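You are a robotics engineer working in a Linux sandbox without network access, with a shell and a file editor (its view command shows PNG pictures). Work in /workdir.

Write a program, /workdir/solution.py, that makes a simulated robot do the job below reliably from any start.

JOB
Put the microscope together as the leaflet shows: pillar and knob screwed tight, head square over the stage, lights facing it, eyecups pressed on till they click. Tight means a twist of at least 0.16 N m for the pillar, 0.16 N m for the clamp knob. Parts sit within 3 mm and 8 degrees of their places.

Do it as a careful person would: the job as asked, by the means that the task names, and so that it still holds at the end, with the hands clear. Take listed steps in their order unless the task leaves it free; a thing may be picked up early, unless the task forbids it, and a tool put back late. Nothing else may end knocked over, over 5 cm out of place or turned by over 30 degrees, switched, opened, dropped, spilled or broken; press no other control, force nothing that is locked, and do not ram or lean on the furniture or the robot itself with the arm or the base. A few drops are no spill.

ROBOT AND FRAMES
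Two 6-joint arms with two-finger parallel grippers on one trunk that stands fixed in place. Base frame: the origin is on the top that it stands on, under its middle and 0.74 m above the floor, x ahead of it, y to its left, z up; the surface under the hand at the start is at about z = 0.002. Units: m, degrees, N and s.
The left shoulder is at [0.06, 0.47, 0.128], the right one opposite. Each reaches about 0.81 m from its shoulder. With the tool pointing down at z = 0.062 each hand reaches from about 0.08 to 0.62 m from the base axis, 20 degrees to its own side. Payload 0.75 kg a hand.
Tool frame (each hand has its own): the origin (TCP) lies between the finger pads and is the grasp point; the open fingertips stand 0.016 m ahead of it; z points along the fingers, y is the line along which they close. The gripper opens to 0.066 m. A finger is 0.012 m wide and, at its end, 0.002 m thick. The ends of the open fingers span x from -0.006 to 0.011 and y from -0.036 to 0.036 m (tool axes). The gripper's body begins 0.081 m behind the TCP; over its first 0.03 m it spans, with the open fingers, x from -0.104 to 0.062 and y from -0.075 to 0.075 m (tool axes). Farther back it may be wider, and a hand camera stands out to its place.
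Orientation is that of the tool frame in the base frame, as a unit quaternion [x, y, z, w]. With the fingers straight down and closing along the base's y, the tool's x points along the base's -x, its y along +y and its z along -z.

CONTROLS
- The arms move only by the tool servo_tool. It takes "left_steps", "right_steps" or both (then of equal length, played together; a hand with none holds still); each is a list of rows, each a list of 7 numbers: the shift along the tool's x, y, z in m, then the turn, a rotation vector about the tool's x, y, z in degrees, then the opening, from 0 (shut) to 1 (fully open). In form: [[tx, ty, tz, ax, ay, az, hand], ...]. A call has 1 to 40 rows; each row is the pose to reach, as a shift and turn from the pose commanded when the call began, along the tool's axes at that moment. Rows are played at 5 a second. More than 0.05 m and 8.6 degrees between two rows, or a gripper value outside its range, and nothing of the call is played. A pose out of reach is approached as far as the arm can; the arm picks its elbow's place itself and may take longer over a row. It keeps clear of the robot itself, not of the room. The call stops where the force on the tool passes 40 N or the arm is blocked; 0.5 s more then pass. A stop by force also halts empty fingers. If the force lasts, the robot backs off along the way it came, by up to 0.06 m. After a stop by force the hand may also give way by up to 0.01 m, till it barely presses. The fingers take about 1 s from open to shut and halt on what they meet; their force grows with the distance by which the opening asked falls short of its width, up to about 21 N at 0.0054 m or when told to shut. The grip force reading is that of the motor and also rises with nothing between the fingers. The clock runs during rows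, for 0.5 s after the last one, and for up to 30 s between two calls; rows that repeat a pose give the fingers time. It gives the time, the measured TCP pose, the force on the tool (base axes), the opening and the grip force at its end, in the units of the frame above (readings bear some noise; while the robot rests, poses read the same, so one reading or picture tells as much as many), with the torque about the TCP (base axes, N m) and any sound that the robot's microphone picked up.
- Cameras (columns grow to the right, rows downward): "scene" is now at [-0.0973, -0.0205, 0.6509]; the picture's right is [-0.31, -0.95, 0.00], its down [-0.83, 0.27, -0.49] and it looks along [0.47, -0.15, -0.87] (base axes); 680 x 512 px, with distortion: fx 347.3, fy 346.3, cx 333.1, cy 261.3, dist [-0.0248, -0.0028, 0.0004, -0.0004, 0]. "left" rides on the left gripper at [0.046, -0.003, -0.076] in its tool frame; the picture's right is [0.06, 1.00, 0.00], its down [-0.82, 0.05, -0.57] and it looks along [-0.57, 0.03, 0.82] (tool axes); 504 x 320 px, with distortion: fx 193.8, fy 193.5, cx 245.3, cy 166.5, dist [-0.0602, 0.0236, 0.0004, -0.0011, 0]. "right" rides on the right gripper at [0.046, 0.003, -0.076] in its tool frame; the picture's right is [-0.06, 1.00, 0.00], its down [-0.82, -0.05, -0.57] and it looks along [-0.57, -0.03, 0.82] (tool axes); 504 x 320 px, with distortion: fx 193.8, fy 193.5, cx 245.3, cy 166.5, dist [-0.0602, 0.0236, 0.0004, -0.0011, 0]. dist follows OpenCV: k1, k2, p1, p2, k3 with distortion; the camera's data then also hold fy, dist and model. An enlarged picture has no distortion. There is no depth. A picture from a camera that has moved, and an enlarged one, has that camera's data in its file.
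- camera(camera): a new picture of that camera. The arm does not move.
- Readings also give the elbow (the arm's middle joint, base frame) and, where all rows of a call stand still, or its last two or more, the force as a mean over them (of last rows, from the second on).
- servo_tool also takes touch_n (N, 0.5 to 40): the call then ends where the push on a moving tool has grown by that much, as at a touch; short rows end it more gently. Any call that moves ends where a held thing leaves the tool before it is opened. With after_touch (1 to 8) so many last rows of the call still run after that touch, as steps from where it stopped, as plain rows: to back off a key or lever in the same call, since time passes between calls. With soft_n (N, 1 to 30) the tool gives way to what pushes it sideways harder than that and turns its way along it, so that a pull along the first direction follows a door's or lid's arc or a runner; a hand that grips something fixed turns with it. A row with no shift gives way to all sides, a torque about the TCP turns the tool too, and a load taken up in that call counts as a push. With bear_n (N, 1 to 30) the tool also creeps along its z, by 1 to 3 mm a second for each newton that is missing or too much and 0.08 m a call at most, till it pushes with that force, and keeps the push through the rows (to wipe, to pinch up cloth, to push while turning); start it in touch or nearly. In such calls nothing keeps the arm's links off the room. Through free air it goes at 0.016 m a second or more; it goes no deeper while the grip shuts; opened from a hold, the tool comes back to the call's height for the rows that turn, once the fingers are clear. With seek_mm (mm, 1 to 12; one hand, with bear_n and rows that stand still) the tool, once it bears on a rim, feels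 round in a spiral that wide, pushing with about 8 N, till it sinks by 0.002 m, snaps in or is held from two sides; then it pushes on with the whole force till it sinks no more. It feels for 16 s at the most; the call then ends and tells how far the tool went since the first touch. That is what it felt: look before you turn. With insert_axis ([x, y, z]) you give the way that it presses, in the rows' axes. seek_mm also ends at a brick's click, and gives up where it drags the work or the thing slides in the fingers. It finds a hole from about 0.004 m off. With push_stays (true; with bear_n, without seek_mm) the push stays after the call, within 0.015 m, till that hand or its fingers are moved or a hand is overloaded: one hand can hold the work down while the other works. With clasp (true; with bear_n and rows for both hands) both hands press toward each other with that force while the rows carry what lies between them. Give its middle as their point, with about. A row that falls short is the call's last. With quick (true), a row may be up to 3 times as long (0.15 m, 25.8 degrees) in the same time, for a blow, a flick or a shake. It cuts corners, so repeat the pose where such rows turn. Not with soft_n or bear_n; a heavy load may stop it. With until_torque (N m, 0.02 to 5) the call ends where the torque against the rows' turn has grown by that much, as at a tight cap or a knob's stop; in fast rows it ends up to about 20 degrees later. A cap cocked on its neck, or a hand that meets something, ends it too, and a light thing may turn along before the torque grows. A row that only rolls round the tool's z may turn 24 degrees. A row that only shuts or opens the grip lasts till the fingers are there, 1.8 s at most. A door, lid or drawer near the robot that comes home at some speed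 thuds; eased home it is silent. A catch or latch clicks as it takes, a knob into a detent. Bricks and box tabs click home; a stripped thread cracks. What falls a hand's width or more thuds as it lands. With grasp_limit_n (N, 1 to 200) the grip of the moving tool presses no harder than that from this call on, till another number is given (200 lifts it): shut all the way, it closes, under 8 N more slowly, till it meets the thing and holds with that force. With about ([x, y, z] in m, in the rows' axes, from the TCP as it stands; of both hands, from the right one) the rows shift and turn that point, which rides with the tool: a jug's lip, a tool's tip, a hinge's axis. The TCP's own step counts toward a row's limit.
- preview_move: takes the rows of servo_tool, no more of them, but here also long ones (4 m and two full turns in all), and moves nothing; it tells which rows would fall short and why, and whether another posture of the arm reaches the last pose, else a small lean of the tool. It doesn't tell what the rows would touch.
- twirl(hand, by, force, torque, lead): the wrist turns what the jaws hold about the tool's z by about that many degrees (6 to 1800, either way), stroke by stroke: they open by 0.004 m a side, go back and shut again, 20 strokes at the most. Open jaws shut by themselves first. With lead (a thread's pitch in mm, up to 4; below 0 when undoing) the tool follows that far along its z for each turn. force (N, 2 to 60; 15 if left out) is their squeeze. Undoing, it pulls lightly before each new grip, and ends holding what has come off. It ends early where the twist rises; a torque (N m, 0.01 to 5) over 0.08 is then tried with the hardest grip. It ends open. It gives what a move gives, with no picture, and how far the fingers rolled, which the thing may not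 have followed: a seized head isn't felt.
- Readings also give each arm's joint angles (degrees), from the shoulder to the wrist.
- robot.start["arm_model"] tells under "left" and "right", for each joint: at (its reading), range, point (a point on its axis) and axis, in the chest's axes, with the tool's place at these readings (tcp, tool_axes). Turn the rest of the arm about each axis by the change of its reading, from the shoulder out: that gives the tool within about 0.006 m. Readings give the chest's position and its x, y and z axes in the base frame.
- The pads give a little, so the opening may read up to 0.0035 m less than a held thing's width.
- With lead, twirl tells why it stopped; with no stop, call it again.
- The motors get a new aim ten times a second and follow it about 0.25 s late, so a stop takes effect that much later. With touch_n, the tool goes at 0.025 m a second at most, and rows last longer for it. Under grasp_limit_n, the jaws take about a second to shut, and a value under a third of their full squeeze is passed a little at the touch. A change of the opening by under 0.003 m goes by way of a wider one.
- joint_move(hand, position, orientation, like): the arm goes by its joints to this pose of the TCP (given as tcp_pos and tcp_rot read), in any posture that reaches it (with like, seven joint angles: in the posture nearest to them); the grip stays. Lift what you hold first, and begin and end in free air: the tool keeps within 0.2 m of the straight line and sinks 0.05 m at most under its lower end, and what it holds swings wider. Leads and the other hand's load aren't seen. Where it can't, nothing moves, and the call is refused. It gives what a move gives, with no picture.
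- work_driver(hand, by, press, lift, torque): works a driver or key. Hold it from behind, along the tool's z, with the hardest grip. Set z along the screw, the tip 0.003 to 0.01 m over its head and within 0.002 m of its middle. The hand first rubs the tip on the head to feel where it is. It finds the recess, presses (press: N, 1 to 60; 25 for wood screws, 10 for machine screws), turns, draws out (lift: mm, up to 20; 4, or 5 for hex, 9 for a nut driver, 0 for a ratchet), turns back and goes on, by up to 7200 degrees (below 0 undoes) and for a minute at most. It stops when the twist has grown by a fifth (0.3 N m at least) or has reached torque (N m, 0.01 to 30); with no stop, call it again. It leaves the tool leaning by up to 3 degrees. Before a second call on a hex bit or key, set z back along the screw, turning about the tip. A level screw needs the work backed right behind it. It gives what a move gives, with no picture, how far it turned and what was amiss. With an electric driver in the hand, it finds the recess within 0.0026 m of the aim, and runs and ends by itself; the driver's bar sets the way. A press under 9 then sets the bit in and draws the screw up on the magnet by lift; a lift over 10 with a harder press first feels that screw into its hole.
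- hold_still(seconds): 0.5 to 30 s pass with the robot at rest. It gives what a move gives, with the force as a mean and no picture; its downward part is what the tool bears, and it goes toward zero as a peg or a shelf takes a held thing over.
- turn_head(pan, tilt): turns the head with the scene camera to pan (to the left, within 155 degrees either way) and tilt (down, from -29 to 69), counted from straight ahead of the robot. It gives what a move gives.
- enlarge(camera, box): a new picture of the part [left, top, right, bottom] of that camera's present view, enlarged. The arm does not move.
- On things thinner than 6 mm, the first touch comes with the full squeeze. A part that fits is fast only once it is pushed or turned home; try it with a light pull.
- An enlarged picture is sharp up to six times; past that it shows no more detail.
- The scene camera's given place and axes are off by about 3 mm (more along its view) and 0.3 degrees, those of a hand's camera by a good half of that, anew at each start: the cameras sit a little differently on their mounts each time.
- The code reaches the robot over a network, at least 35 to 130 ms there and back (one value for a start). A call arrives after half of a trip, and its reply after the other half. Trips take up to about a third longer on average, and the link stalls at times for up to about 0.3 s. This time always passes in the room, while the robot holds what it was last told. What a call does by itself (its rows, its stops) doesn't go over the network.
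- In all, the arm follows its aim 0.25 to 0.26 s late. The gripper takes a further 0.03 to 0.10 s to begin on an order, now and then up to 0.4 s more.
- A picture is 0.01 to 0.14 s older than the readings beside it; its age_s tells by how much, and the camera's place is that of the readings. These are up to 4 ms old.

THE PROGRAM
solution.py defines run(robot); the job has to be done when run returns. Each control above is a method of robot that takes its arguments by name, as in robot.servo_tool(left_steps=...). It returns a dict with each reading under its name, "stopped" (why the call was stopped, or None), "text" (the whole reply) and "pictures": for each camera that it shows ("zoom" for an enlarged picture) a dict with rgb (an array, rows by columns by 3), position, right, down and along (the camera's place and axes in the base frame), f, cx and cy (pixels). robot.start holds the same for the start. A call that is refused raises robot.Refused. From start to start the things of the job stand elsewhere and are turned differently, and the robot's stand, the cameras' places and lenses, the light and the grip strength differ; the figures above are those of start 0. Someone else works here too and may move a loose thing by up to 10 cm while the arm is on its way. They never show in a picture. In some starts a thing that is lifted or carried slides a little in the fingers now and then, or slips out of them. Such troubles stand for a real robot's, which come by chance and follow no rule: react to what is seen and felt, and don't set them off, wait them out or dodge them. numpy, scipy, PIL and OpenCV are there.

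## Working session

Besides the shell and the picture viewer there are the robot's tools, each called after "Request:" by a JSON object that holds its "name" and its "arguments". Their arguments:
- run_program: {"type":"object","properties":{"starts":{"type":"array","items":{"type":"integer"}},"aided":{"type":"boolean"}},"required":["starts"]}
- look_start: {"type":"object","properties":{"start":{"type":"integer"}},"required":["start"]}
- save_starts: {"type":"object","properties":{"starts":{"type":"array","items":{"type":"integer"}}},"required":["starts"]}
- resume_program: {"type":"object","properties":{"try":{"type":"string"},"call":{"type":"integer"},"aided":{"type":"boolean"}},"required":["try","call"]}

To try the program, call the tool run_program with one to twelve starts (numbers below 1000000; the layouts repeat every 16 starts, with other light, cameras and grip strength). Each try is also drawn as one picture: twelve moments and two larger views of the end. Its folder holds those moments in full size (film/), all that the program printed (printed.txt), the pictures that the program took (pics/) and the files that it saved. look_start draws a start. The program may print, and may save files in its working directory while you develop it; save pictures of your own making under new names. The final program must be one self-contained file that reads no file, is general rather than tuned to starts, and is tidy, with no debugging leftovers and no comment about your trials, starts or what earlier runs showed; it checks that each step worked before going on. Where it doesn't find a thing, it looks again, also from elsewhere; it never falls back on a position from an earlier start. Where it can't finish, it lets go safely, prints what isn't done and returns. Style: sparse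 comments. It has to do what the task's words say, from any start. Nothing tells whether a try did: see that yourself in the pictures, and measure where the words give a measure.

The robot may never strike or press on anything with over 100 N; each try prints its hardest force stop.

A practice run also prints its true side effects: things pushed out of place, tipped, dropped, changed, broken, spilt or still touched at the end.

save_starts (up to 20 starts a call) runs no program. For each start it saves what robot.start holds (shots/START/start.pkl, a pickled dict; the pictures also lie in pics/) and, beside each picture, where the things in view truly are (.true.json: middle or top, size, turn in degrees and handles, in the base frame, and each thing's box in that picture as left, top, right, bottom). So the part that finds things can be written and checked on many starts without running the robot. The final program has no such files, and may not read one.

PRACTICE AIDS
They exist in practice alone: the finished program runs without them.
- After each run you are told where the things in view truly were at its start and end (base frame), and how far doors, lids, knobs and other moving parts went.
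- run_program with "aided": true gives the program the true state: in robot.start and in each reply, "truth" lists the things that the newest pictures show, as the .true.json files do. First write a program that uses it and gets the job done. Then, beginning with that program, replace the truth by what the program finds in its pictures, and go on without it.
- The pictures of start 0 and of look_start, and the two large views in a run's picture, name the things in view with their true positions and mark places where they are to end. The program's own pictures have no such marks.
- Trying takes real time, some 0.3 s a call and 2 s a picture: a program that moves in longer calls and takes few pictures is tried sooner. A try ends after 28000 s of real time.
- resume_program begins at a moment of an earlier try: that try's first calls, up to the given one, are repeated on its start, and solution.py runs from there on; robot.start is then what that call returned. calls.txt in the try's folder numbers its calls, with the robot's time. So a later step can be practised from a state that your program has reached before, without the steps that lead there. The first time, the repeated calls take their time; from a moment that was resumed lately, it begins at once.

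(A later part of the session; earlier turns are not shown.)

```bash
cd /workdir; cat src/i_bench.py
```

```text
# ---------------------------------------------------------------- seeing the bench

AREA = (0.04, 0.62, -0.6, 0.27)
SIGHT = (-0.05, 0.76, -0.68, 0.36)
PARK = {'left': (0.27, 0.45, 0.3), 'right': (0.27, -0.56, 0.3)}
LOOKOUTS = [('right', 0.24, -0.46), ('right', 0.44, -0.42), ('right', 0.2, -0.22), ('left', 0.26, 0.2), ('right', 0.42, -0.16)]
BASE_DOUBT = doubt((1, 1, 0.1), (0.05, 0.05, 0.5))


class Lost(Trouble):
    def __init__(self, part, how='is not where it was'):
        super().__init__(f'the {part.kind} {how}')
        self.part = part


def stack_doubts(host):
    """How a fitted part and those that carry it may have moved on one another."""
    if host.parent is None:
        return {host: BASE_DOUBT} if host.mesh else {}
    swivel = host.T[:3, :3] @ SLEEVE if host.kind == 'bracket' else np.zeros(3)
    return {host: doubt(0.5, (0.5, 0.5, 2.5), pivot=swivel)} | stack_doubts(host.parent)


def held_doubt(arm, slip=1.0):
    """How a part can have moved between the fingers."""
    pivot = apply(arm.T, vec(0, 0, 0.01)) - arm.held.T[:3, 3]
    return doubt(vec(2.5 * slip, 0.3, 2.5 * slip), vec(0.4, 6 * slip, 0.6), arm.T, pivot)


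def find_slip(arm, views, others):
    """Tells whether the views show the held part better after a slide between the fingers, and takes that up."""
    part, before = arm.held, arm.held.local
    weights = [np.sqrt(colour_share(view, part, others)[1] + 0.01) for view in views]
    score = lambda: np.average([quality(view, part, others) for view in views], weights=weights)
    best = (score() + 0.05, before)
    for turn, x, z in itertools.product(range(-45, 46, 15), (-0.006, 0, 0.006), (0, 0.006, 0.012)):
        part.local = shift(x, 0, z) @ turned(before, EY, turn, vec(0, 0, 0.008))
        fit(views, [part], {part: held_doubt(arm)}, others, (5, 3, 1.5), most=100)
        best = max(best, (score() - abs(turn) / 1000, part.local), key=lambda b: b[0])
    part.local = best[1]
    return best[1] is not before


def pointing_down(side, place):
    place = vec(*place)
    return pose(tool_axes(-EZ, level(heading(place - SHOULDER[side]) + 90)), place)


def corners(body):
    return apply(body.T, body.mesh.points[::5])


def blot(image, top, bodies):
    for body in bodies:
        hull = cv2.convexHull(top.project(apply(body.T, body.mesh.points)).astype(np.int32))
        cv2.fillConvexPoly(image, hull, 0)
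        cv2.polylines(image, [hull], True, 0, 9)
    return image


def leaflet_dots(top, bodies):
    """Points on the sheets that lean against the wall, and on the wall behind them."""
    rgb = top.rgb
    paper = (np.ptp(rgb, axis=2) < 0.2 * rgb.max(2)).astype(np.uint8)
    paper = cv2.morphologyEx(paper, cv2.MORPH_CLOSE, np.ones((9, 9)))
    paper = blot(paper, top, [b for b in bodies if b.kind in ('base', 'head', 'bracket', 'pillar')])
    paper = cv2.morphologyEx(paper, cv2.MORPH_OPEN, np.ones((60, 50)))
    labels = cv2.connectedComponents(paper)[1]
    paper = np.isin(labels, labels[0][labels[0] > 0])
    paper[int((SIGHT[1] - 0.36) * MAP_SCALE):] = False
    u = np.arange(0, paper.shape[1], 5)
    u = u[paper[:, u].any(0)]
    if not len(u):
        return np.zeros((0, 3))
    feet = np.column_stack([SIGHT[1] - (len(paper) - paper[::-1, u].argmax(0)) / MAP_SCALE, SIGHT[3] - u / MAP_SCALE, 0 * u])
    sheets = feet[:, None] + np.linspace(0, 1, 60)[:, None] * vec(0.16, 0, 0.27)
    wall = np.stack(np.meshgrid(np.percentile(feet[:, 0], 50) + 0.16, np.arange(-0.7, 0.5, 0.01), np.arange(0, 0.6, 0.01)), -1)
    return np.vstack([sheets.reshape(-1, 3), wall.reshape(-1, 3)])


def neighbour_dots(top):
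    """Points round the instruments and the shelf that line the wall on the next desk, to the right of the mat."""
    r, g, b = np.moveaxis(top.rgb, 2, 0)
    v, u = np.nonzero(cv2.morphologyEx(((g > 1.25 * r) & (g > b)).astype(np.uint8), cv2.MORPH_OPEN, np.ones((25, 25))))
    if not len(u):
        return np.zeros((0, 3))
    corner = vec(SIGHT[1] - v.max() / MAP_SCALE, SIGHT[3] - u.max() / MAP_SCALE, 0)
    return corner + Mesh(block((315, -350, 0), (560, -55, 95), ROBOT), block((440, -350, 0), (560, -50, 450), ROBOT)).dots(8 * MM)


def bare_spots(top, bodies):
    """Places on the table, each with the distance to the nearest edge that is not one of these bodies'."""
    smooth = cv2.GaussianBlur(top.rgb, (0, 0), 1.2)
    slope = np.linalg.norm(np.dstack([cv2.Sobel(smooth, -1, *d) for d in ((1, 0), (0, 1))]), axis=2)
    plain = (blot(slope, top, bodies) < 0.25) & top.seen
    clear = cv2.distanceTransform(plain.astype(np.uint8), cv2.DIST_L2, 5) / MAP_SCALE
    places = np.array([(x, y, 0) for x in np.arange(0.1, 0.5, 0.02) for y in np.arange(-0.5, 0.11, 0.02)])
    u, v = top.project(places).astype(int).T
    return places, clear[v, u]


class Bench:
    """Keeps track of the parts and the hands by what the cameras show."""

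    def __init__(self, robot):
        self.robot = robot
        self.arms = {side: Arm(robot, side) for side in ('right', 'left')}
        self.missing = [Body(MESHES[kind], kind=kind) for kind, n in COUNT.items() for _ in range(n)]
        self.base = self.missing[0]
        self.parts, self.inspected, self.shunned, self.walls, self.scene = [], [], [], np.zeros((0, 3)), None

    def loose(self):
        return [p for p in self.parts if p.parent is None and p.kind in PINCHES]

    def room(self, *without):
        return Room([p for p in self.parts if p not in without], self.walls, self.scene.T[:3, 3], self.shunned)

    def robot_bodies(self, whole=False):
        return [Body(MAST)] + [b for arm in self.arms.values() for b in [arm.hand] + arm.fingers + (arm.links() if whole else [])]

    def carry(self, arm, T):
        room = self.room(arm.held)
        stations = route(room, arm, T)
        if not stations:
            arm.follow(arm.paced(escape(room, arm), 0.02))
            stations = route(room, arm, T)
        if not stations:
            raise Trouble(f'the {arm.side} arm has no clear way')
        arm.follow(arm.paced(stations, 0.03 if arm.held else 0.04))

    def roomy(self, arm, T):
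        q = arm.joints(T)
        return q is not None and self.room().clearance(arm, q) > 0.012

    def park(self, arm):
        T = pointing_down(arm.side, PARK[arm.side])
        if norm(arm.T[:3, 3] - T[:3, 3]) > 0.05:
            self.carry(arm, T)

    def take_turn(self, arm):
        for other in self.arms.values():
            if other is not arm:
                self.park(other)
        if not arm.calibrated:
            self.calibrate(arm)

    def chart(self):
        views = [self.scene.view(balance=not self.parts)]
        x0, x1, y0, y1 = AREA
        box = zoom_box(views[0], np.array([[x, y, z] for x in (x0, x1) for y in (y0, y1) for z in (0, 0.1)]), 0)
        return views + self.scene.tiles(box, 3, 3)

    def survey(self):
        """Clears the view, finds the parts, and corrects the scene camera's place by them."""
        for arm in self.arms.values():
            out = arm.T[:3, 3] - SHOULDER[arm.side]
            lifted = SHOULDER[arm.side] * (1, 1, 0) + level(heading(out)) * min(norm(out[:2]), 0.38) + EZ * max(0.3, arm.T[2, 3])
            stations = [arm.near(pointing_down(arm.side, p)) for p in (lifted, PARK[arm.side])]
            arm.follow(arm.paced([arm.q] + stations, 0.04))
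        for pan, tilt in (-22, 56), (-32, 52), (-12, 60):
            self.robot.turn_head(pan=pan, tilt=tilt)
            self.scene = Eye(self.robot, 'scene', self.robot.camera(camera='scene')['pictures']['scene'])
            views = self.chart()
            self.find(map_of(views, SIGHT, self.walls), AREA)
            if self.base in self.parts:
                break
        else:
            raise Trouble('the base was not found')
        free = {p: lying_doubt(p) for p in self.parts}
        free[self.base], free[self.scene] = doubt((6, 6, 0.1), (0.05, 0.05, 5)), doubt(4, 0.4)
        fit(views[1:] + self.scene.zoom(corners(self.base)), self.parts, free, reaches=(3, 2, 1.2, 1))
        top = map_of(views, SIGHT, self.walls)
        self.walls = np.vstack([leaflet_dots(top, self.parts), neighbour_dots(top)])
        self.inspected = [p for p in self.parts if p.kind in SQUAT]
        self.find_all(map_of(views, SIGHT, self.walls))
        self.spots = bare_spots(top, self.parts)

    def find(self, top, area, **how):
        """Takes up those of the missing parts that the map shows."""
        wanted = [p for p in self.missing if p.parent is None]
        if wanted:
            for body in detect(top, [p.kind for p in wanted], self.parts + self.robot_bodies(), area, **how):
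                part = next(p for p in self.missing if p.kind == body.kind and p.parent is None)
                part.T = resting('base', EZ, heading(body.T[:3, 0]), body.middle, TABLE) if part is self.base else body.T
                self.parts += [p for p in self.missing if p.rides_on(part)]
                self.missing = [p for p in self.missing if p not in self.parts]

    def find_all(self, top, area=SIGHT):
        """Looks for the missing parts where they were, as they stand, as they lie after a fall, on the base and by the mast."""
        self.find(top, area, guesses=self.guesses())
        self.find(top, area, ups=FALLEN)
        if self.base in self.parts:
            x, y, _ = self.base.middle
            ups = {kind: USUAL[kind] + FALLEN.get(kind, []) for kind in PINCHES}
            self.find(top, (x - 0.1, x + 0.1, y - 0.1, y + 0.1), ups=ups, floor=0.021)
        tucked = [resting('plate', EZ, 0, level(a) * d * MM) for a in range(-130, 131, 10) for d in (34, 42, 50, 58)]
        self.find(top, area, ups={}, guesses=[('plate', T, 0.0) for T in tucked])

    def guesses(self):
        return [(p.kind, p.T, 0.01) for p in self.missing if p.local[:3, 3].any()]

    def forget(self, part):
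        part.attach(None)
        self.missing += [p for p in self.parts if p.rides_on(part)]
        self.parts = [p for p in self.parts if p not in self.missing]
        self.inspected = [p for p in self.inspected if p in self.parts]

    def strays(self, view, least, parts):
        """The parts that the view should show plainly, but does not."""
        others = self.parts + self.robot_bodies(whole=True)
        return [p for p in parts if colour_share(view, p, others)[1] > (0.3 if p is self.base else 0.8) and quality(view, p, others) < least]

    def watch(self):
        for part in self.strays(self.scene.view(), 0.3, self.loose() + [self.base]):
            raise Lost(part)

    def verify(self, top, parts, doubts, least=0.5):
        """Follows the parts that have moved a little, and forgets those that are gone."""
        for part in self.strays(top, 0.65, parts):
            fit([top], list(doubts(part)), doubts(part), self.parts, (5, 3, 1.5))
        for part in self.strays(top, least, parts):
            self.forget(part)

    def review(self):
        """Looks the bench over again, and finds the parts that are no longer where they were."""
        for arm in self.arms.values():
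            self.park(arm)
        top = map_of(self.chart(), SIGHT, self.walls)
        self.verify(top, [self.base] * (self.base in self.parts), lambda part: {part: BASE_DOUBT / 4})
        if self.base in self.missing:
            self.find(top, SIGHT, guesses=self.guesses())
        self.verify(top, [p for p in self.parts if p.parent and p.rides_on(self.base)], stack_doubts, 0.35)
        self.verify(top, [p for p in self.parts if p.parent is None and p is not self.base], lambda part: {part: 4 * lying_doubt(part)})
        self.find_all(top)
        self.spots = bare_spots(top, self.parts)

    def search(self, kind):
        """Looks for a part with the hands' cameras, from one place after another."""
        part = next(p for p in self.missing if p.kind == kind)
        aim = part.middle if part.local[:3, 3].any() else vec(0.35, -0.15, 0)
        for side, x, y in sorted(LOOKOUTS, key=lambda at: abs(norm(aim[:2] - at[1:]) - 0.22)):
            arm = self.arms[side]
            T = pose(tool_axes(-EZ, level(heading(aim - (x, y, 0)) + 90)), (x, y, 0.3))
            if arm.held or not self.roomy(arm, T):
                continue
            self.take_turn(arm)
            arm.opening = WIDEST
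            self.carry(arm, T)
            views = [arm.eye.view()]
            views += arm.eye.tiles([0, 0, *views[0].size], 2, 2)
            self.align(arm, views[0])
            self.find_all(map_of(views, SIGHT, self.walls))
            if sum(p.kind == kind for p in self.missing) == 0 or part in self.parts:
                return
        raise Trouble(f'the {kind} is nowhere to be seen')

    def calibrate(self, arm):
        """Finds where the hand truly is, from over the table, and where its camera sits on it."""
        aim = self.base.middle if arm.side == 'right' else vec(0.24, 0.1, 0)
        arm.opening = WIDEST
        self.carry(arm, pointing_down(arm.side, aim * (1, 1, 0) + (0, -0.04 if arm.side == 'right' else 0.04, 0.24)))
        wide = arm.eye.view(balance=True)
        tips = np.vstack([apply(f.T, np.array([[0, 0, 0.016], [0, 0, -0.02]])) for f in arm.fingers])
        fit(arm.eye.zoom(tips, 25), arm.fingers, {arm.eye: doubt(1.5, 0.1)}, reaches=(3, 2, 1))
        covariance = self.align(arm, wide)[1]
        if covariance is None:
            raise Trouble(f'the {arm.side} camera does not show the parts')
        arm.learn(covariance)
        arm.calibrated = True

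    def sight(self, arm, views, landmarks, subjects, reaches, priors):
        """Fits the hand and the subjects, allowing for small errors in the landmarks' places."""
        loose = {b: doubt(2, 2) if b.kind == 'light' else doubt(0.8, 0.5) for b in landmarks if b not in subjects and b is not self.base}
        kept = {b: b.local for b in loose}
        share, covariance = fit(views, [b for b in dict.fromkeys([*subjects, *landmarks]) if b.mesh], {arm.hand: arm.doubt()} | subjects | loose,
                                self.parts + self.robot_bodies(), reaches, priors, most=160)
        for b, local in kept.items():
            b.local = local
        return share, covariance[:6, :6]

    def align(self, arm, view):
        """Corrects the hand's pose by all that its camera shows."""
        shown = [p for p in self.parts if not p.rides_on(arm.hand) and view.shows(view.project(p.middle), -40)]
        prior, best = arm.T, (0.0, arm.T, None)
        root, chance = np.linalg.cholesky(np.linalg.inv(arm.doubt())), np.random.default_rng(0)
        reaches = (10, 5, 2.5, 1.5) if arm.calibrated else (25, 15, 8, 4, 2)
        for attempt in range(12 if shown else 0):
            arm.hand.T = moved(prior, root @ chance.normal(size=6) * (attempt > 0))
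            share, covariance = self.sight(arm, [view], shown, {}, reaches, {arm.hand: prior})
            best = max(best, (share, arm.T, covariance), key=lambda b: b[0])
            if best[0] > (0.6 if arm.calibrated else 0.7) - 0.02 * attempt:
                break
        arm.hand.T = best[1] if best[0] > 0.35 else prior
        return shown, best[2] if best[0] > 0.35 else None

    def portrait(self, part):
        """The scene camera's view of a resting part, for use when a hand hides it."""
        views = self.scene.zoom(corners(part), 14)
        for view in views:
            view.robot_then = [Body(b.mesh, b.T) for b in self.robot_bodies(whole=True)]
        return views

    def inspect(self, part):
        """Finds how a part lies and how high, by looking at it from a second place."""
        arms = sorted(self.arms.values(), key=lambda arm: norm(part.middle - SHOULDER[arm.side]) + 0.15 * (arm.side == 'left'))
        for arm, (short, height) in itertools.product(arms, ((0.04, 0.2), (0.1, 0.2), (0.06, 0.27), (0.14, 0.28))):
            foot = SHOULDER[arm.side] * (1, 1, 0)
            out = (part.middle - foot) * (1, 1, 0)
            T = pointing_down(arm.side, foot + unit(out) * np.clip(norm(out) - short, 0.2, 0.47) + EZ * height)
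            if self.roomy(arm, T):
                self.take_turn(arm)
                earlier = self.portrait(part)
                self.carry(arm, T)
                self.look(arm, {part: lying_doubt(part) / 9}, corners(part), earlier)
                break
        self.inspected.append(part)

    def ground(self, part):
        """Brings a part that seems to be sunk in the table back up, along the scene camera's line of sight."""
        back = self.scene.T[:3, 3] - part.middle
        part.T = shift(back / back[2] * max(-1.5 * MM - lowest(part), 0)) @ part.T

    def look(self, arm, subjects, focus, earlier=None, least=0.42):
        """Fits the hand and the subjects (a dict of their information matrices) to close views of the focus points."""
        wide = arm.eye.view()
        close = arm.eye.zoom(focus, 25)
        far = self.scene.zoom(focus, 14) if earlier is None else earlier
        priors = {b: b.local for b in [arm.hand, self.scene, *subjects]}
        shown = self.align(arm, wide)[0]
        views, others = [wide] + close + far, self.parts + self.robot_bodies()
        for part in subjects:
            if part.kind == 'light' or part.kind in SQUAT and part.parent is None and part not in self.inspected:
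                find_lie(part, subjects[part], views, others)
                priors[part] = part.local
        fit([wide] + far, list(subjects), subjects, others, (8, 5, 3), priors)
        parallax = {self.scene: doubt(0.1, 0.1, pivot=self.base.middle - self.scene.T[:3, 3])} if far else {}
        covariance = self.sight(arm, views, shown, subjects | parallax, (3, 1.8, 1), priors)[1]
        score = lambda body: max(quality(v, body, others) for v in views if not v.robot_then)
        if arm.held in subjects and score(arm.held) < 0.72 and find_slip(arm, [wide] + far, others):
            priors[arm.held] = arm.held.local
            covariance = self.sight(arm, views, shown, subjects | parallax, (3, 1.8, 1), priors)[1]
        scores = {b: score(b) for b in subjects}
        lost = [b for k, b in enumerate(subjects) if scores[b] < (0.3 if k else least)]
        if lost:
            for b, local in priors.items():
                b.local = local
            raise Lost(lost[0])
        arm.learn(covariance)
        for part in set(subjects) & set(self.loose()):
            self.ground(part)
        return scores
```

```bash
cd /workdir; cat src/j_hands.py
```

```text
# ---------------------------------------------------------------- picking and placing

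LEAN = {'pillar': 0, 'knob': 0, 'eyecup': 16, 'eyepiece': 23, 'head': 16, 'bracket': 16}
DETOUR, DRAG = 2.0, 0.05


class Misjudged(Exception):
    pass


def distance(a, b):
    return cKDTree(apply(a.T, a.mesh.skin)).query(apply(b.T, b.mesh.skin[::3]))[0].min()


class Handler(Bench):
    def stops(self, part, room, side=None, room_wanted=1):
        """Poses in which the part may be put down for a while, upright or with that side up, each with a cost."""
        up = EZ if side is None else side
        span = np.linalg.norm(apply(resting(part.kind, up), part.mesh.points)[:, :2], axis=1).max()
        places, bare = self.spots
        free = np.array([room.free(np.array([p + EZ * z for z in (0.01, 0.04, 0.08)]), 16) for p in places])
        costs = room_wanted * ramp(free - span, 0.02 + 0.03 * room_wanted, 0.01) + 1.5 * ramp(bare - span, 0.012, -0.005)
        chosen = []
        for k in np.argsort(costs):
            if bare[k] > 0.6 * span and free[k] > span + 0.012 and all(norm(places[k] - places[j]) > 0.035 for j in chosen):
                chosen.append(k)
        yaws = [0] if part.kind in ROUND and side is None else range(0, 360, 30)
        return [(costs[k], twins(part.kind, resting(part.kind, up, yaw, places[k], TABLE))) for k in chosen[:40] for yaw in yaws]

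    def holds(self, part, cramped=False):
        """The holds (an arm and a grasp each) for a part as it lies, and those of them that serve to fit it."""
        holds = [(arm, grasp) for grasp in grasps(part, cramped) for arm in self.arms.values()]
        return holds, [(arm, grasp) for arm, grasp in holds if abs(grasp.lean) <= LEAN.get(part.kind, 180) and grasp.cost < MAKESHIFT]

    def plan(self, part, goals, without=()):
        """The cost of taking the part to one of the goals, the first move of that, and whether it is the only one."""
        room = self.room(part, *without)
        perches = [T @ pose(rot(EZ, a)) for T in goals for a in (90, 180, 270) if part.kind == 'light']
        start, end = Site(room, part, twins(part.kind, part.T)), Site(room, part, [raised(T, 2 * MM) for T in goals])
        holds, last = self.holds(part)
        direct = best_move(start, end, last)
        plans = [(direct.cost, direct, True)]
        if direct.cost > DETOUR + 0.5 and best_move(start, Anywhere(), holds).arm:
            ways = [(self.stops(part, room, lying_sides(part, part.T[2, :3])[0] if perches else None), last)] if not perches or part.T[2, 2] < 0.9 else []
            if perches:
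                ways.append(([(1.0, [raised(T, 2 * MM)]) for T in perches], self.holds(Body(part.mesh, goals[0], kind=part.kind))[1]))
            for stops, onward in ways:
                limit = min(30, *(plan[0] - DETOUR for plan in plans))
                cost, move = best_detour(room, part, start, end, stops, holds, onward, limit)
                plans.append((cost + DETOUR, move, False))
        return min(plans, key=lambda plan: plan[0])

    def aside(self, part, cramped=False, hold=None):
        """A move that puts the part down in the open: upright, or else so that it can be stood up from there."""
        room, (holds, last) = self.room(part), self.holds(part, cramped)
        start, up = (Anywhere(), -hold[1].tool[:3, 2]) if hold else (Site(room, part, twins(part.kind, part.T)), part.T[2, :3])
        if not hold and not best_move(start, Anywhere(), holds).arm:
            return Move()
        for side in [None] * (part.kind != 'light') + lying_sides(part, up) + [up] * bool(hold):
            stops = [(cost, poses) for cost, poses in self.stops(part, room, side, 3) if hold or norm(poses[0][:2, 3] - part.T[:2, 3]) > 0.07]
            onward = last if side is None else self.holds(Body(part.mesh, resting(part.kind, side), kind=part.kind), True)[0]
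            onward = [(arm, grasp) for arm, grasp in onward if arm.side == 'right' and abs(grasp.lean) < 50]
            move = best_detour(room, part, start, Anywhere(), stops, [hold] if hold else holds, [hold] if side is up else onward)[1]
            if move.arm:
                return move
        return Move()

    def resting_on(self, part):
        """The loose parts that would be lifted along with this one."""
        way = cKDTree(np.vstack([apply(raised(part.T, h), part.mesh.skin) for h in (0.005, 0.01, 0.02, 0.035)]))
        return [p for p in self.loose() if p is not part and way.query(apply(p.T, p.mesh.skin), distance_upper_bound=0.01)[0].min() < 1.8 * MM]

    def graspable(self, part, cramped, without):
        site = Site(self.room(part, *without), part, twins(part.kind, part.T))
        return best_move(site, Anywhere(), self.holds(part, cramped)[0]).arm

    def in_the_way(self, part, spot, works):
        """The loose parts round a body without which a plan for the part works."""
        near = sorted((p for p in self.loose() if p is not part and distance(p, spot) < 0.14), key=lambda p: distance(p, spot))
        if near and works(near):
            for group in [[p] for p in near[:4]] + [near[:k] for k in range(2, len(near) + 1)]:
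                if works(group):
                    yield from group

    def approach(self, part, move):
        """Goes to the part, looks at it closely, and puts the open fingers round it."""
        arm, grasp = move.arm, move.grasp
        self.take_turn(arm)
        part.T, arm.opening, arm.grasp = move.start, grasp.opening, grasp
        self.intent, earlier = grasp.tool_at(part), self.portrait(part)
        self.carry(arm, backed(self.intent, grasp.standoff))
        self.watch()
        for distance in (grasp.standoff, 0.018):
            arm.settle(backed(grasp.tool_at(part), distance), 2.5)
            self.look(arm, stack_doubts(part) if part.parent else {part: lying_doubt(part) * 2}, corners(part), earlier, 0.5)
            if max(apart(part.kind, part.T, move.start) / 0.012, angle(part.T[2, :3], move.start[2, :3]) / 20) > 1:
                raise Misjudged
        T = grasp.tool_at(part)
        arm.settle(backed(T, 0.018), min(2.5, (grasp.opening - grasp.width) / MM / 4))
        arm.glide(backed(T, 0.006), 0.006)
        arm.settle(backed(T, 0.005), 1.2)
        arm.glide(T, 0.003, touching=True)

    def pick(self, part, move):
        arm, grasp = move.arm, move.grasp
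        self.approach(part, move)
        arm.grip(0)
        if not 0.87 * grasp.width - 0.002 < arm.width < grasp.width + 0.003:
            raise Lost(part, 'was missed')
        part.attach(arm.hand)
        closing = part.local[1, :3] * (1, 1, 0) if part.kind in ROUND + ('light',) else grasp.closing
        point, R = apply(part.local, grasp.point * MM), swing(part.local[:3, :3] @ closing, EY)
        part.local, arm.held = pose(R, point * (1, 0, 1) - R @ point) @ part.local, part

    def lift(self, arm, height):
        """Goes straight up that far, or as far as the arm can."""
        for share in (1, 0.75, 0.5, 0.25):
            if arm.line(arm.T, raised(arm.T, share * height), -3):
                return arm.glide(raised(arm.T, share * height), 0.008, touching=True)

    def hover(self, arm, host, seat, height):
        """Holds the part over its seat on the host, as both cameras see them."""
        part = arm.held
        target = lambda h: raised(host.T @ seat, h) @ inv(part.local)
        self.intent = target(0)
        self.carry(arm, target(height + 0.012))
        if not host.mesh:
            self.watch()
        for slip, h in ((1, height + 0.012), (0.15, height), (0.1, height)):
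            arm.settle(target(h), 2)
            focus = np.vstack([corners(part), apply(host.T @ seat, part.mesh.points[::5])])
            self.look(arm, {part: held_doubt(arm, slip)} | stack_doubts(host), focus)
            q, d = arm.joints(target(4 * MM), 0), gap(arm.T, target(h))
            fingers, rest = (0, 0) if q is None else self.room(part).around(arm, q, (arm.grasp.opening, arm.width), TABLE - 1.5 * MM)
            if fingers < 0.9 * MM or rest < 3 * MM:
                raise Trouble(f'the {part.kind} sits badly in the fingers')
            if (h == height or not host.mesh) and norm(d[:2]) < 3 * MM and np.degrees(norm(d[3:])) < 2.5:
                break

    def lower(self, arm, host, seat, entry, rest=0.0, newtons=5):
        """Lets the part down past the rim at the entry height; gives the height at which it came to rest."""
        part = arm.held
        target = lambda h: raised(host.T @ seat, h) @ inv(part.local)
        height = lambda: part.T[2, 3] - (host.T @ seat)[2, 3]
        arm.glide(target(entry + 0.005), 0.006)
        arm.settle(target(entry + 0.004), 0.9 if host.mesh else 2, part.local[:3, 3])
        goal, before = entry + 0.004, np.inf
        while goal > rest and (goal > entry or height() < goal + 2.5 * MM):
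            goal = max(goal - 0.008, rest - 0.001)
            arm.glide(target(goal), 0.003, touching=True)
        while rest - 0.006 < height() < before - 1.5 * MM:
            before = height()
            arm.press(newtons)
        return height()

    def let_go(self, arm, parent=None):
        part, arm.held = arm.held, None
        part.attach(parent)
        arm.relax()
        arm.grip(arm.grasp.opening)
        self.back_off(arm)

    def back_off(self, arm):
        room = self.room()
        for share in (1, 0.75, 0.5, 0.25):
            T = backed(arm.T, share * arm.grasp.standoff)
            line = arm.line(arm.T, T, -3)
            if line and room.around(arm, line[-1], (0,))[1] >= min(room.around(arm, arm.q, (0,))[1], 2 * MM):
                return arm.glide(T, 0.012)

    def set_down(self, arm, T):
        part, table, unsure = arm.held, Body(), 0.002
        try:
            self.hover(arm, table, T, 0.01)
        except Lost as lost:
            if lost.part is not part:
                raise
            unsure = 0.018
        if self.lower(arm, table, T, unsure, newtons=2) > unsure + 0.006:
            raise Trouble(f'something is under the {part.kind}')
        self.let_go(arm)
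        part.T = shift((part.middle - apply(T, part.mesh.middle)) * (1, 1, 0)) @ T
        self.look(arm, {part: lying_doubt(part)}, corners(part), least=0.6)
        self.inspected.append(part)

    def drag(self, part):
        """Slides a part that cannot be pinched into the open, under the shut fingertips."""
        room, top, offers = self.room(part), part.middle + EZ * (apply(part.T, part.mesh.points)[:, 2].max() - part.middle[2]), []
        for arm, way, lean, yaw in itertools.product(self.arms.values(), map(level, range(0, 360, 20)), (0, 15, 30, 45), range(0, 360, 30)):
            T = backed(pose(tool_axes(rot(np.cross(EZ, way), lean) @ -EZ, level(yaw)), top + (0.024 if part.kind == 'plate' else 0.006) * way), TIP * MM)
            stances = np.array([raised(T, 0.002), raised(T, 0.04), raised(shift(DRAG * way) @ T, 0.002)])
            q, outside = arm.reach(stances, 6), off_body(arm.side, stances).min()
            if outside > 0 and np.ptp(q, axis=0).max() < 45:
                ahead = room.free(apply(shift(DRAG * way) @ part.T, part.mesh.skin))
                offers.append((min(outside, ahead, *(min(room.around(arm, at, (0,))) for at in q)) - lean * 1e-5, arm, T, way))
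        clear, arm, T, way = max(offers, key=lambda offer: offer[0], default=(0, None, None, None))
        if clear < 2 * MM:
            raise Trouble(f'the {part.kind} cannot be taken')
        self.take_turn(arm)
        arm.opening, earlier = WIDEST, self.portrait(part)
        self.carry(arm, raised(T, 0.05))
        self.look(arm, {part: lying_doubt(part)}, corners(part), earlier, 0.3)
        T = shift((part.middle - top) * (1, 1, 0)) @ T
        arm.grip(0)
        arm.glide(raised(T, 0.006), 0.008)
        arm.settle(raised(T, 0.005), 1.2)
        arm.press(3)
        arm.press(3, 10, DRAG * way)
        arm.relax()
        self.lift(arm, 0.06)
        part.T = shift(DRAG * way) @ part.T
        self.review()

    def put_aside(self, arm):
        """Puts down what the hand holds, as it holds it now."""
        for drop in (0, 0.008, 0.02):
            grasp = copy(arm.grasp)
            grasp.tool = backed(inv(arm.held.local), drop)
            move = self.aside(arm.held, hold=(arm, grasp))
            if move.arm:
                return self.set_down(arm, raised(move.end, drop))
        raise Trouble(f'there is no place for the {arm.held.kind}')
```

```bash
cd /workdir; cat src/k_job.py
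```

```text
# ---------------------------------------------------------------- the job

TURNS = {'pillar': 3, 'knob': 6}
TWIST = {'pillar': 0.27, 'knob': 0.22}  # N m at which the tightening ends
WRIST = 160
MOST_SETBACKS, MOST_SHUFFLES, MOST_MOVES = 14, 12, 80


def place(x, y, z, yaw=0):
    return pose(rot(EZ, yaw), vec(x, y, z) * MM)


class Seat:
    """Where a part belongs on its host, and the heights over that at which it enters and at which it rests unforced."""

    def __init__(self, kind, below, local, entry, rest=0.0):
        self.kind, self.below, self.local, self.entry, self.rest = kind, below, local, entry * MM, rest * MM
        self.part, self.locked, self.turned = None, False, 0.0

    @property
    def fast(self):
        return self.part is not None and (self.locked or not self.rest)

    @property
    def T(self):
        return (self.below.part or self.below).T @ self.local

    @property
    def ideal(self):
        """The seat's pose when all that is below it stands square."""
        return self.below.ideal @ self.local if self.below else self.part.T

    def miss(self, part, ideal=False):
        """How far the part is off this seat: its shift, and its tilt and turn in degrees."""
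        d = inv(self.ideal if ideal else self.T) @ part.T
        turn = 0 if self.kind in ROUND else wrap(2 * heading(d[:3, 0])) / 2 if self.kind == 'head' else heading(d[:3, 0])
        return d[:3, 3], angle(d[:3, 2], EZ), turn

    def holds(self, part):
        offset, tilt, turn = self.miss(part)
        offset[2] -= np.clip(offset[2], -2.5 * MM, self.rest)
        if self.kind == 'bracket':
            offset, turn = offset + rot(EZ, turn) @ SLEEVE - SLEEVE, 0
        return norm(offset) < 2.6 * MM and tilt < 6 and abs(turn) < (20 if self.kind == 'light' else 7)

    def askew(self, mm):
        offset, _, turn = self.miss(self.part, ideal=True)
        return abs(offset[0]) > mm * MM or abs(turn) > 2 * mm


def seats_on(base):
    """The leaflet's steps, each a list of seats."""
    ground = Seat('base', None, None, 0)
    ground.part = base
    bracket = Seat('bracket', ground, place(0, STAGE, 115.3), 53)
    head = Seat('head', bracket, place(0, 0, -11.5), 42.3)
    eyepieces = [Seat('eyepiece', head, place(x, 0, 84.2), 18.8) for x in (-TUBE, TUBE)]
    return [[Seat('plate', ground, place(0, STAGE, 18.7), 2.5)],
            [Seat('light', ground, place(x, STAGE, 19.8, yaw), 9) for x, yaw in ((SOCKET, 180), (-SOCKET, 0))],
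            [Seat('pillar', ground, place(0, STUD, 20.7), 10, 4.5)],
            [bracket], [Seat('knob', ground, place(0, STUD, 160), 9, 8)], [head], eyepieces,
            [Seat('eyecup', seat, place(0, 0, 32.8), 6.4, 3) for seat in eyepieces]]


class Job(Handler):
    def __init__(self, robot):
        super().__init__(robot)
        self.steps = seats_on(self.base)
        self.seats = [seat for step in self.steps for seat in step]
        self.head = next(seat for seat in self.seats if seat.kind == 'head')
        self.bracket = self.head.below
        self.intent, self.latest, self.squarings, self.shuffles = None, None, 0, 0

    def guesses(self):
        seats = [s for s in self.seats if not s.part and s.below.part in self.parts]
        swivels = [turned(self.bracket.T, EZ, a, apply(self.bracket.T, SLEEVE)) for a in range(5, 360, 5) if self.bracket.part]
        return super().guesses() + [(s.kind, s.T, 0.15) for s in seats] + [('bracket', T, 0.15) for T in swivels]

    def take_stock(self):
        """Notes which seats are filled."""
        for seat in self.seats:
            if seat.part and (seat.part.parent is None or not seat.below.part):
                seat.part.attach(None)
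                seat.part = None
            if not seat.part and seat.below.part in self.parts:
                for part in self.loose():
                    if part.kind == seat.kind and seat.holds(part) and not seat.part:
                        part.attach(seat.below.part)
                        seat.part = part

    def regrip(self, arm, T, newtons):
        """Lets go of a screwed part, winds the wrist back, and takes hold again at this tool pose."""
        arm.grip(arm.grasp.width + 0.011)
        arm.roll(-WRIST)
        arm.settle(pose(tool_axes(-EZ, arm.T[:3, 1]), T[:3, 3]), 1.3)
        arm.grip(0, newtons)

    def stroke(self, arm, seat, to, stride=23):
        """Turns the part along its thread; tells whether it met resistance."""
        before = arm.q[5]
        stopped = arm.roll(to, stride, until_torque=0.1)
        seat.turned += arm.q[5] - before
        arm.drags += [] if stopped else [arm.torque[2]]
        return stopped

    def catches(self, arm, seat):
        """Starts the thread, and tries it with a light pull."""
        self.stroke(arm, seat, WRIST, 12)
        T = arm.T
        arm.glide(raised(T, 0.004), 0.003, touching=True)
        caught = arm.T[2, 3] < T[2, 3] + 2.2 * MM
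        arm.relax()
        return caught

    def tighten(self, arm, seat):
        """Turns on in small steps till the twist at rest stays high."""
        twists, start = [0, 0], arm.q[5]
        while arm.q[5] < start + 100 or np.mean(twists[-2:]) > 0.08:
            twists.append(arm.twist(4 if np.mean(twists[-2:]) < 0.05 else 1.5 if twists[-1] < 0.35 else 0))
            stalled = len(twists) > 14 and np.mean(twists[-12:]) > 0.2
            if stalled or np.mean(twists[-3:]) > TWIST[seat.kind] and min(twists[-3:]) > 0.17:
                return True
            if len(twists) > 70:
                break
        seat.turned += arm.q[5] - start
        return False

    def screw(self, arm, seat):
        """Runs the part down its thread, stroke by stroke, and tightens it."""
        whole, stopped = 360 * TURNS[seat.kind], False
        grip = seat.T @ shift(0, 0, arm.grasp.tool[2, 3])
        for _ in range(TURNS[seat.kind] + 7):
            left = whole - seat.turned
            near = stopped or -40 < left < 50
            self.regrip(arm, raised(grip, max(left, 0) / whole * seat.rest), 200 if near else 8)
            if near and self.tighten(arm, seat):
                arm.grip(arm.grasp.opening)
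                return True
            stopped = not near and self.stroke(arm, seat, min(WRIST, arm.q[5] + left - 35) if left > 0 else WRIST, 23 if left > 0 else 8)
        return False

    def click(self, arm):
        for newtons in (8, 12, 16):
            if not arm.clicked:
                arm.press(newtons)
        return arm.clicked

    def square(self, arm, seat):
        """Swings the head and the bracket square over the stage, by the seated part in the hand."""
        part, head = arm.held, self.head
        arm.relax()
        for _ in range(3):
            self.look(arm, {part: held_doubt(arm, 0.2)} | stack_doubts(seat.below.part), np.vstack([corners(part), corners(head.part)]))
            if not head.askew(0.8):
                break
            offset, _, turn = head.miss(head.part, ideal=True)
            swivel, stud = wrap(heading(SLEEVE - offset) - 90), apply(head.ideal, SLEEVE)
            arc = [turned(turned(arm.T, EZ, share * (swivel - turn), head.part.T[:3, 3]), EZ, -share * swivel, stud)
                   for share in np.linspace(0, 1, int(abs(swivel) / 6) + 2)[1:]]
            for T in arc[:-1]:
                arm.glide(T, 0.005, touching=True)
            arm.settle(arc[-1], 0.7, part.local[:3, 3])
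            self.bracket.part.T = turned(self.bracket.part.T, EZ, -swivel, stud)

    def insert(self, arm, seat, goal):
        """Puts the held part into its seat, or on its thread."""
        part, host, screwed = arm.held, seat.below.part, seat.kind in SCREWED
        local = inv(host.T) @ goal
        if screwed:
            local = local @ pose(rot(EZ, arm.near(goal @ inv(part.local))[5] + WRIST - 10))
        height = lambda: seat.miss(part)[0][2]
        enough, snug = seat.rest + max(2.5 * MM, (seat.entry - seat.rest) / 2), seat.rest + 0.005
        for attempt in range(3):
            self.hover(arm, host, local, seat.entry + 0.008)
            if screwed and angle(part.local[:3, 2], -EZ) > 4.5 + len(self.shunned):
                raise Trouble(f'the {seat.kind} sits crooked in the fingers')
            arm.clicked, seat.locked, seat.turned = False, False, 0.0
            self.lower(arm, host, local, seat.entry, seat.rest, 3 if screwed else 5)
            if attempt and height() > enough:
                arm.press(6, seek_mm=6)
            for newtons in (6, 12):
                if snug < height() < enough:
                    arm.press(newtons, seek_mm=6)
            down = height() < (enough if attempt == 2 else min(enough, snug))
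            if down and (self.catches(arm, seat) if screwed else not seat.rest or self.click(arm)):
                return
            arm.relax()
            self.lift(arm, seat.entry + 0.012 - height())
        raise Trouble(f'the {seat.kind} does not go in')

    def fasten(self, arm, seat):
        """Screws, presses or swings the part home if it needs that, lets go, and looks whether it sits right."""
        part, seat.part = arm.held, arm.held
        if not seat.fast:
            seat.locked = self.screw(arm, seat) if seat.kind in SCREWED else self.click(arm)
        if seat is self.head or seat.kind == 'eyecup' and self.squarings:
            self.square(arm, seat)
        self.let_go(arm, seat.below.part)
        hanging, height = part.local, seat.miss(part)[0][2]
        subjects = {part: doubt(0.4, 0.4) if seat.locked else doubt(2, 3)} | stack_doubts(seat.below.part)
        part.local = seat.local if seat.locked else raised(hanging, -np.clip(height - seat.rest, 0, None))
        try:
            self.look(arm, subjects, corners(part))
        except Lost:
            part.local = part.local if seat.locked else hanging
            self.look(arm, subjects, corners(part))
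        if not seat.locked and not seat.holds(part):
            part.attach(None)
            raise Trouble(f'the {seat.kind} does not sit right')
        if not seat.fast:
            raise Trouble(f'the {seat.kind} is not fast yet')

    def refasten(self, seat):
        site = Site(self.room(seat.part), seat.part, twins(seat.kind, seat.part.T))
        move = best_move(site, Anywhere(), self.holds(seat.part)[1])
        if not move.arm:
            raise Trouble(f'the {seat.kind} cannot be taken')
        self.pick(seat.part, move)
        move.arm.clicked = False
        self.fasten(move.arm, seat)

    def size_up(self, part):
        if part not in self.inspected and (part.kind in SQUAT + ('light',) or abs(part.T[2, 2]) < 0.9):
            self.inspect(part)

    def swap(self, part, seats):
        """A move that puts the first light into the other socket, if the second one can then be fitted."""
        for taken in (s for s in self.seats if s.kind == part.kind == 'light' and s.part):
            first, before = taken.part, taken.part.T
            first.T = seats[0].T
            works = self.plan(part, [taken.T])[1].arm
            first.T = before
            _, move, direct = self.plan(first, [seats[0].T])
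            if works and direct and move.arm:
                first.attach(None)
                taken.part = None
                return first, move, True
        return None

    def choose(self, seats):
        """The next move toward filling one of these empty seats: a part, its move, and whether that leads to a seat."""
        kind = seats[0].kind
        parts = sorted((p for p in self.loose() if p.kind == kind), key=lambda p: (p is not self.latest, len(self.resting_on(p))))
        for other in self.resting_on(parts[0]):
            self.size_up(other)
            move = self.aside(other)
            if move.arm:
                return other, move, False
        for part in parts:
            self.size_up(part)
            elsewhere = [s for s in seats if norm(s.miss(part)[0]) > 0.01] or seats
            _, move, direct = self.plan(part, [T for s in elsewhere for T in twins(kind, s.T)])
            if move.arm:
                return part, move, direct
        goals = [T for s in seats for T in twins(kind, s.T)]
        for cramped, part in itertools.product((False, True), parts):
            if part is self.latest and not cramped:
                choice = self.swap(part, seats)
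                if choice:
                    return choice
                others = self.in_the_way(part, Body(part.mesh, goals[0]), lambda gone: self.plan(part, goals, gone)[1].arm)
            else:
                others = itertools.chain([part], self.in_the_way(part, part, lambda gone: self.graspable(part, cramped, gone)))
            for other in others:
                move = self.aside(other, cramped)
                if move.arm:
                    return other, move, False
        if self.graspable(parts[0], True, []):
            raise Trouble(f'there is no place to turn the {kind}')
        return parts[0], Move(), False

    def next_move(self):
        """What to do next, as a method and its argument; None when all is done."""
        self.take_stock()
        for arm in self.arms.values():
            if arm.held:
                return self.put_aside, arm
        if self.base in self.missing:
            return self.search, 'base'
        for seats in self.steps:
            for seat in seats:
                if seat.part and not seat.fast:
                    return self.refasten, seat
            if not all(seat.part for seat in seats):
                return self.fill, [seat for seat in seats if not seat.part]
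        if self.head.askew(1.6 + 0.2 * self.squarings) and self.squarings < 4:
            self.squarings += 1
            return self.refasten, self.steps[-1][self.squarings % 2]
        return None

    def fill(self, seats):
        """Makes one move toward filling one of these seats."""
        if not any(p.kind == seats[0].kind for p in self.loose()):
            return self.search(seats[0].kind)
        part, move, direct = self.choose(seats)
        arm, self.shuffles = move.arm, 0 if direct else self.shuffles + 1
        if self.shuffles > MOST_SHUFFLES:
            raise Trouble(f'no way was found to bring the {seats[0].kind} to its place')
        if not arm:
            return self.drag(part)
        self.pick(part, move)
        self.latest = part
        self.lift(arm, max([0.03] + [s.entry + 0.012 for s in self.seats if s.below.part and norm(s.miss(part)[0]) < s.entry + 0.01 and s.kind == part.kind]))
        seat = min(seats, key=lambda s: norm(s.T[:3, 3] - move.end[:3, 3]))
        if norm(seat.T[:3, 3] - move.end[:3, 3]) > 0.005:
            return self.set_down(arm, move.end)
        self.insert(arm, seat, raised(move.end, -2 * MM))
        if direct:
            return self.fasten(arm, seat)
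        self.let_go(arm)
        self.look(arm, {part: doubt(2, 3)}, corners(part))

    def withdraw(self, arm):
        """Gets the hand clear after a setback, leaving a seated part where it is."""
        arm.read(self.robot.hold_still(seconds=0.5))
        part = arm.held
        seat = next((s for s in self.seats if part and s.part is part), None)
        if seat:
            self.let_go(arm, seat.below.part)
        elif part and arm.width > arm.grasp.width * 0.5 and arm.opening == 0:
            arm.relax()
            self.lift(arm, 0.065)
        elif arm.grasp and arm.T[2, 3] < 0.28:
            if part:
                arm.held = None
                self.forget(part)
            arm.relax()
            arm.grip(max(arm.opening, arm.grasp.opening))
            if part or self.room().clearance(arm, arm.q) < 0.015:
                self.back_off(arm)

    def recover(self, trouble):
        if self.intent is not None:
            self.shunned.append(self.intent)
        self.intent = None
        for arm in self.arms.values():
            self.withdraw(arm)
        lost = getattr(trouble, 'part', None)
        kept = [self.base] + [seat.part for seat in self.seats if seat.locked] + [arm.held for arm in self.arms.values()]
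        if lost in self.parts and lost not in kept + [p.parent for p in self.parts]:
            self.forget(lost)
        self.review()

    def assemble(self):
        setbacks, trouble, checked = 0, None, False
        for _ in range(MOST_MOVES):
            try:
                if trouble:
                    self.recover(trouble)
                trouble = None
                move = self.next_move()
                if move:
                    checked = False
                    move[0](move[1])
                elif checked:
                    return
                else:
                    self.review()
                    checked = True
            except Misjudged:
                self.intent = None
            except (Trouble, self.robot.Refused) as error:
                print(f'Setback: {error}.')
                setbacks, trouble = setbacks + 1, error
                if setbacks > MOST_SETBACKS:
                    return

    def leave(self):
        """Empties the hands and takes them away."""
        for arm in self.arms.values():
            for action in self.withdraw, self.put_aside, self.park:
                try:
                    if arm.held or action == self.park:
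                        action(arm)
                except (Trouble, self.robot.Refused) as error:
                    print(f'While leaving: {error}.')


def run(robot):
    job = Job(robot)
    try:
        job.survey()
        job.assemble()
        job.leave()
    except (Trouble, robot.Refused) as error:
        print(f'Could not begin: {error}.')
    undone = [seat.kind for seat in job.seats if not seat.fast]
    print('Not fitted: ' + ', '.join(undone) + '.' if undone else 'The microscope is put together.')
```

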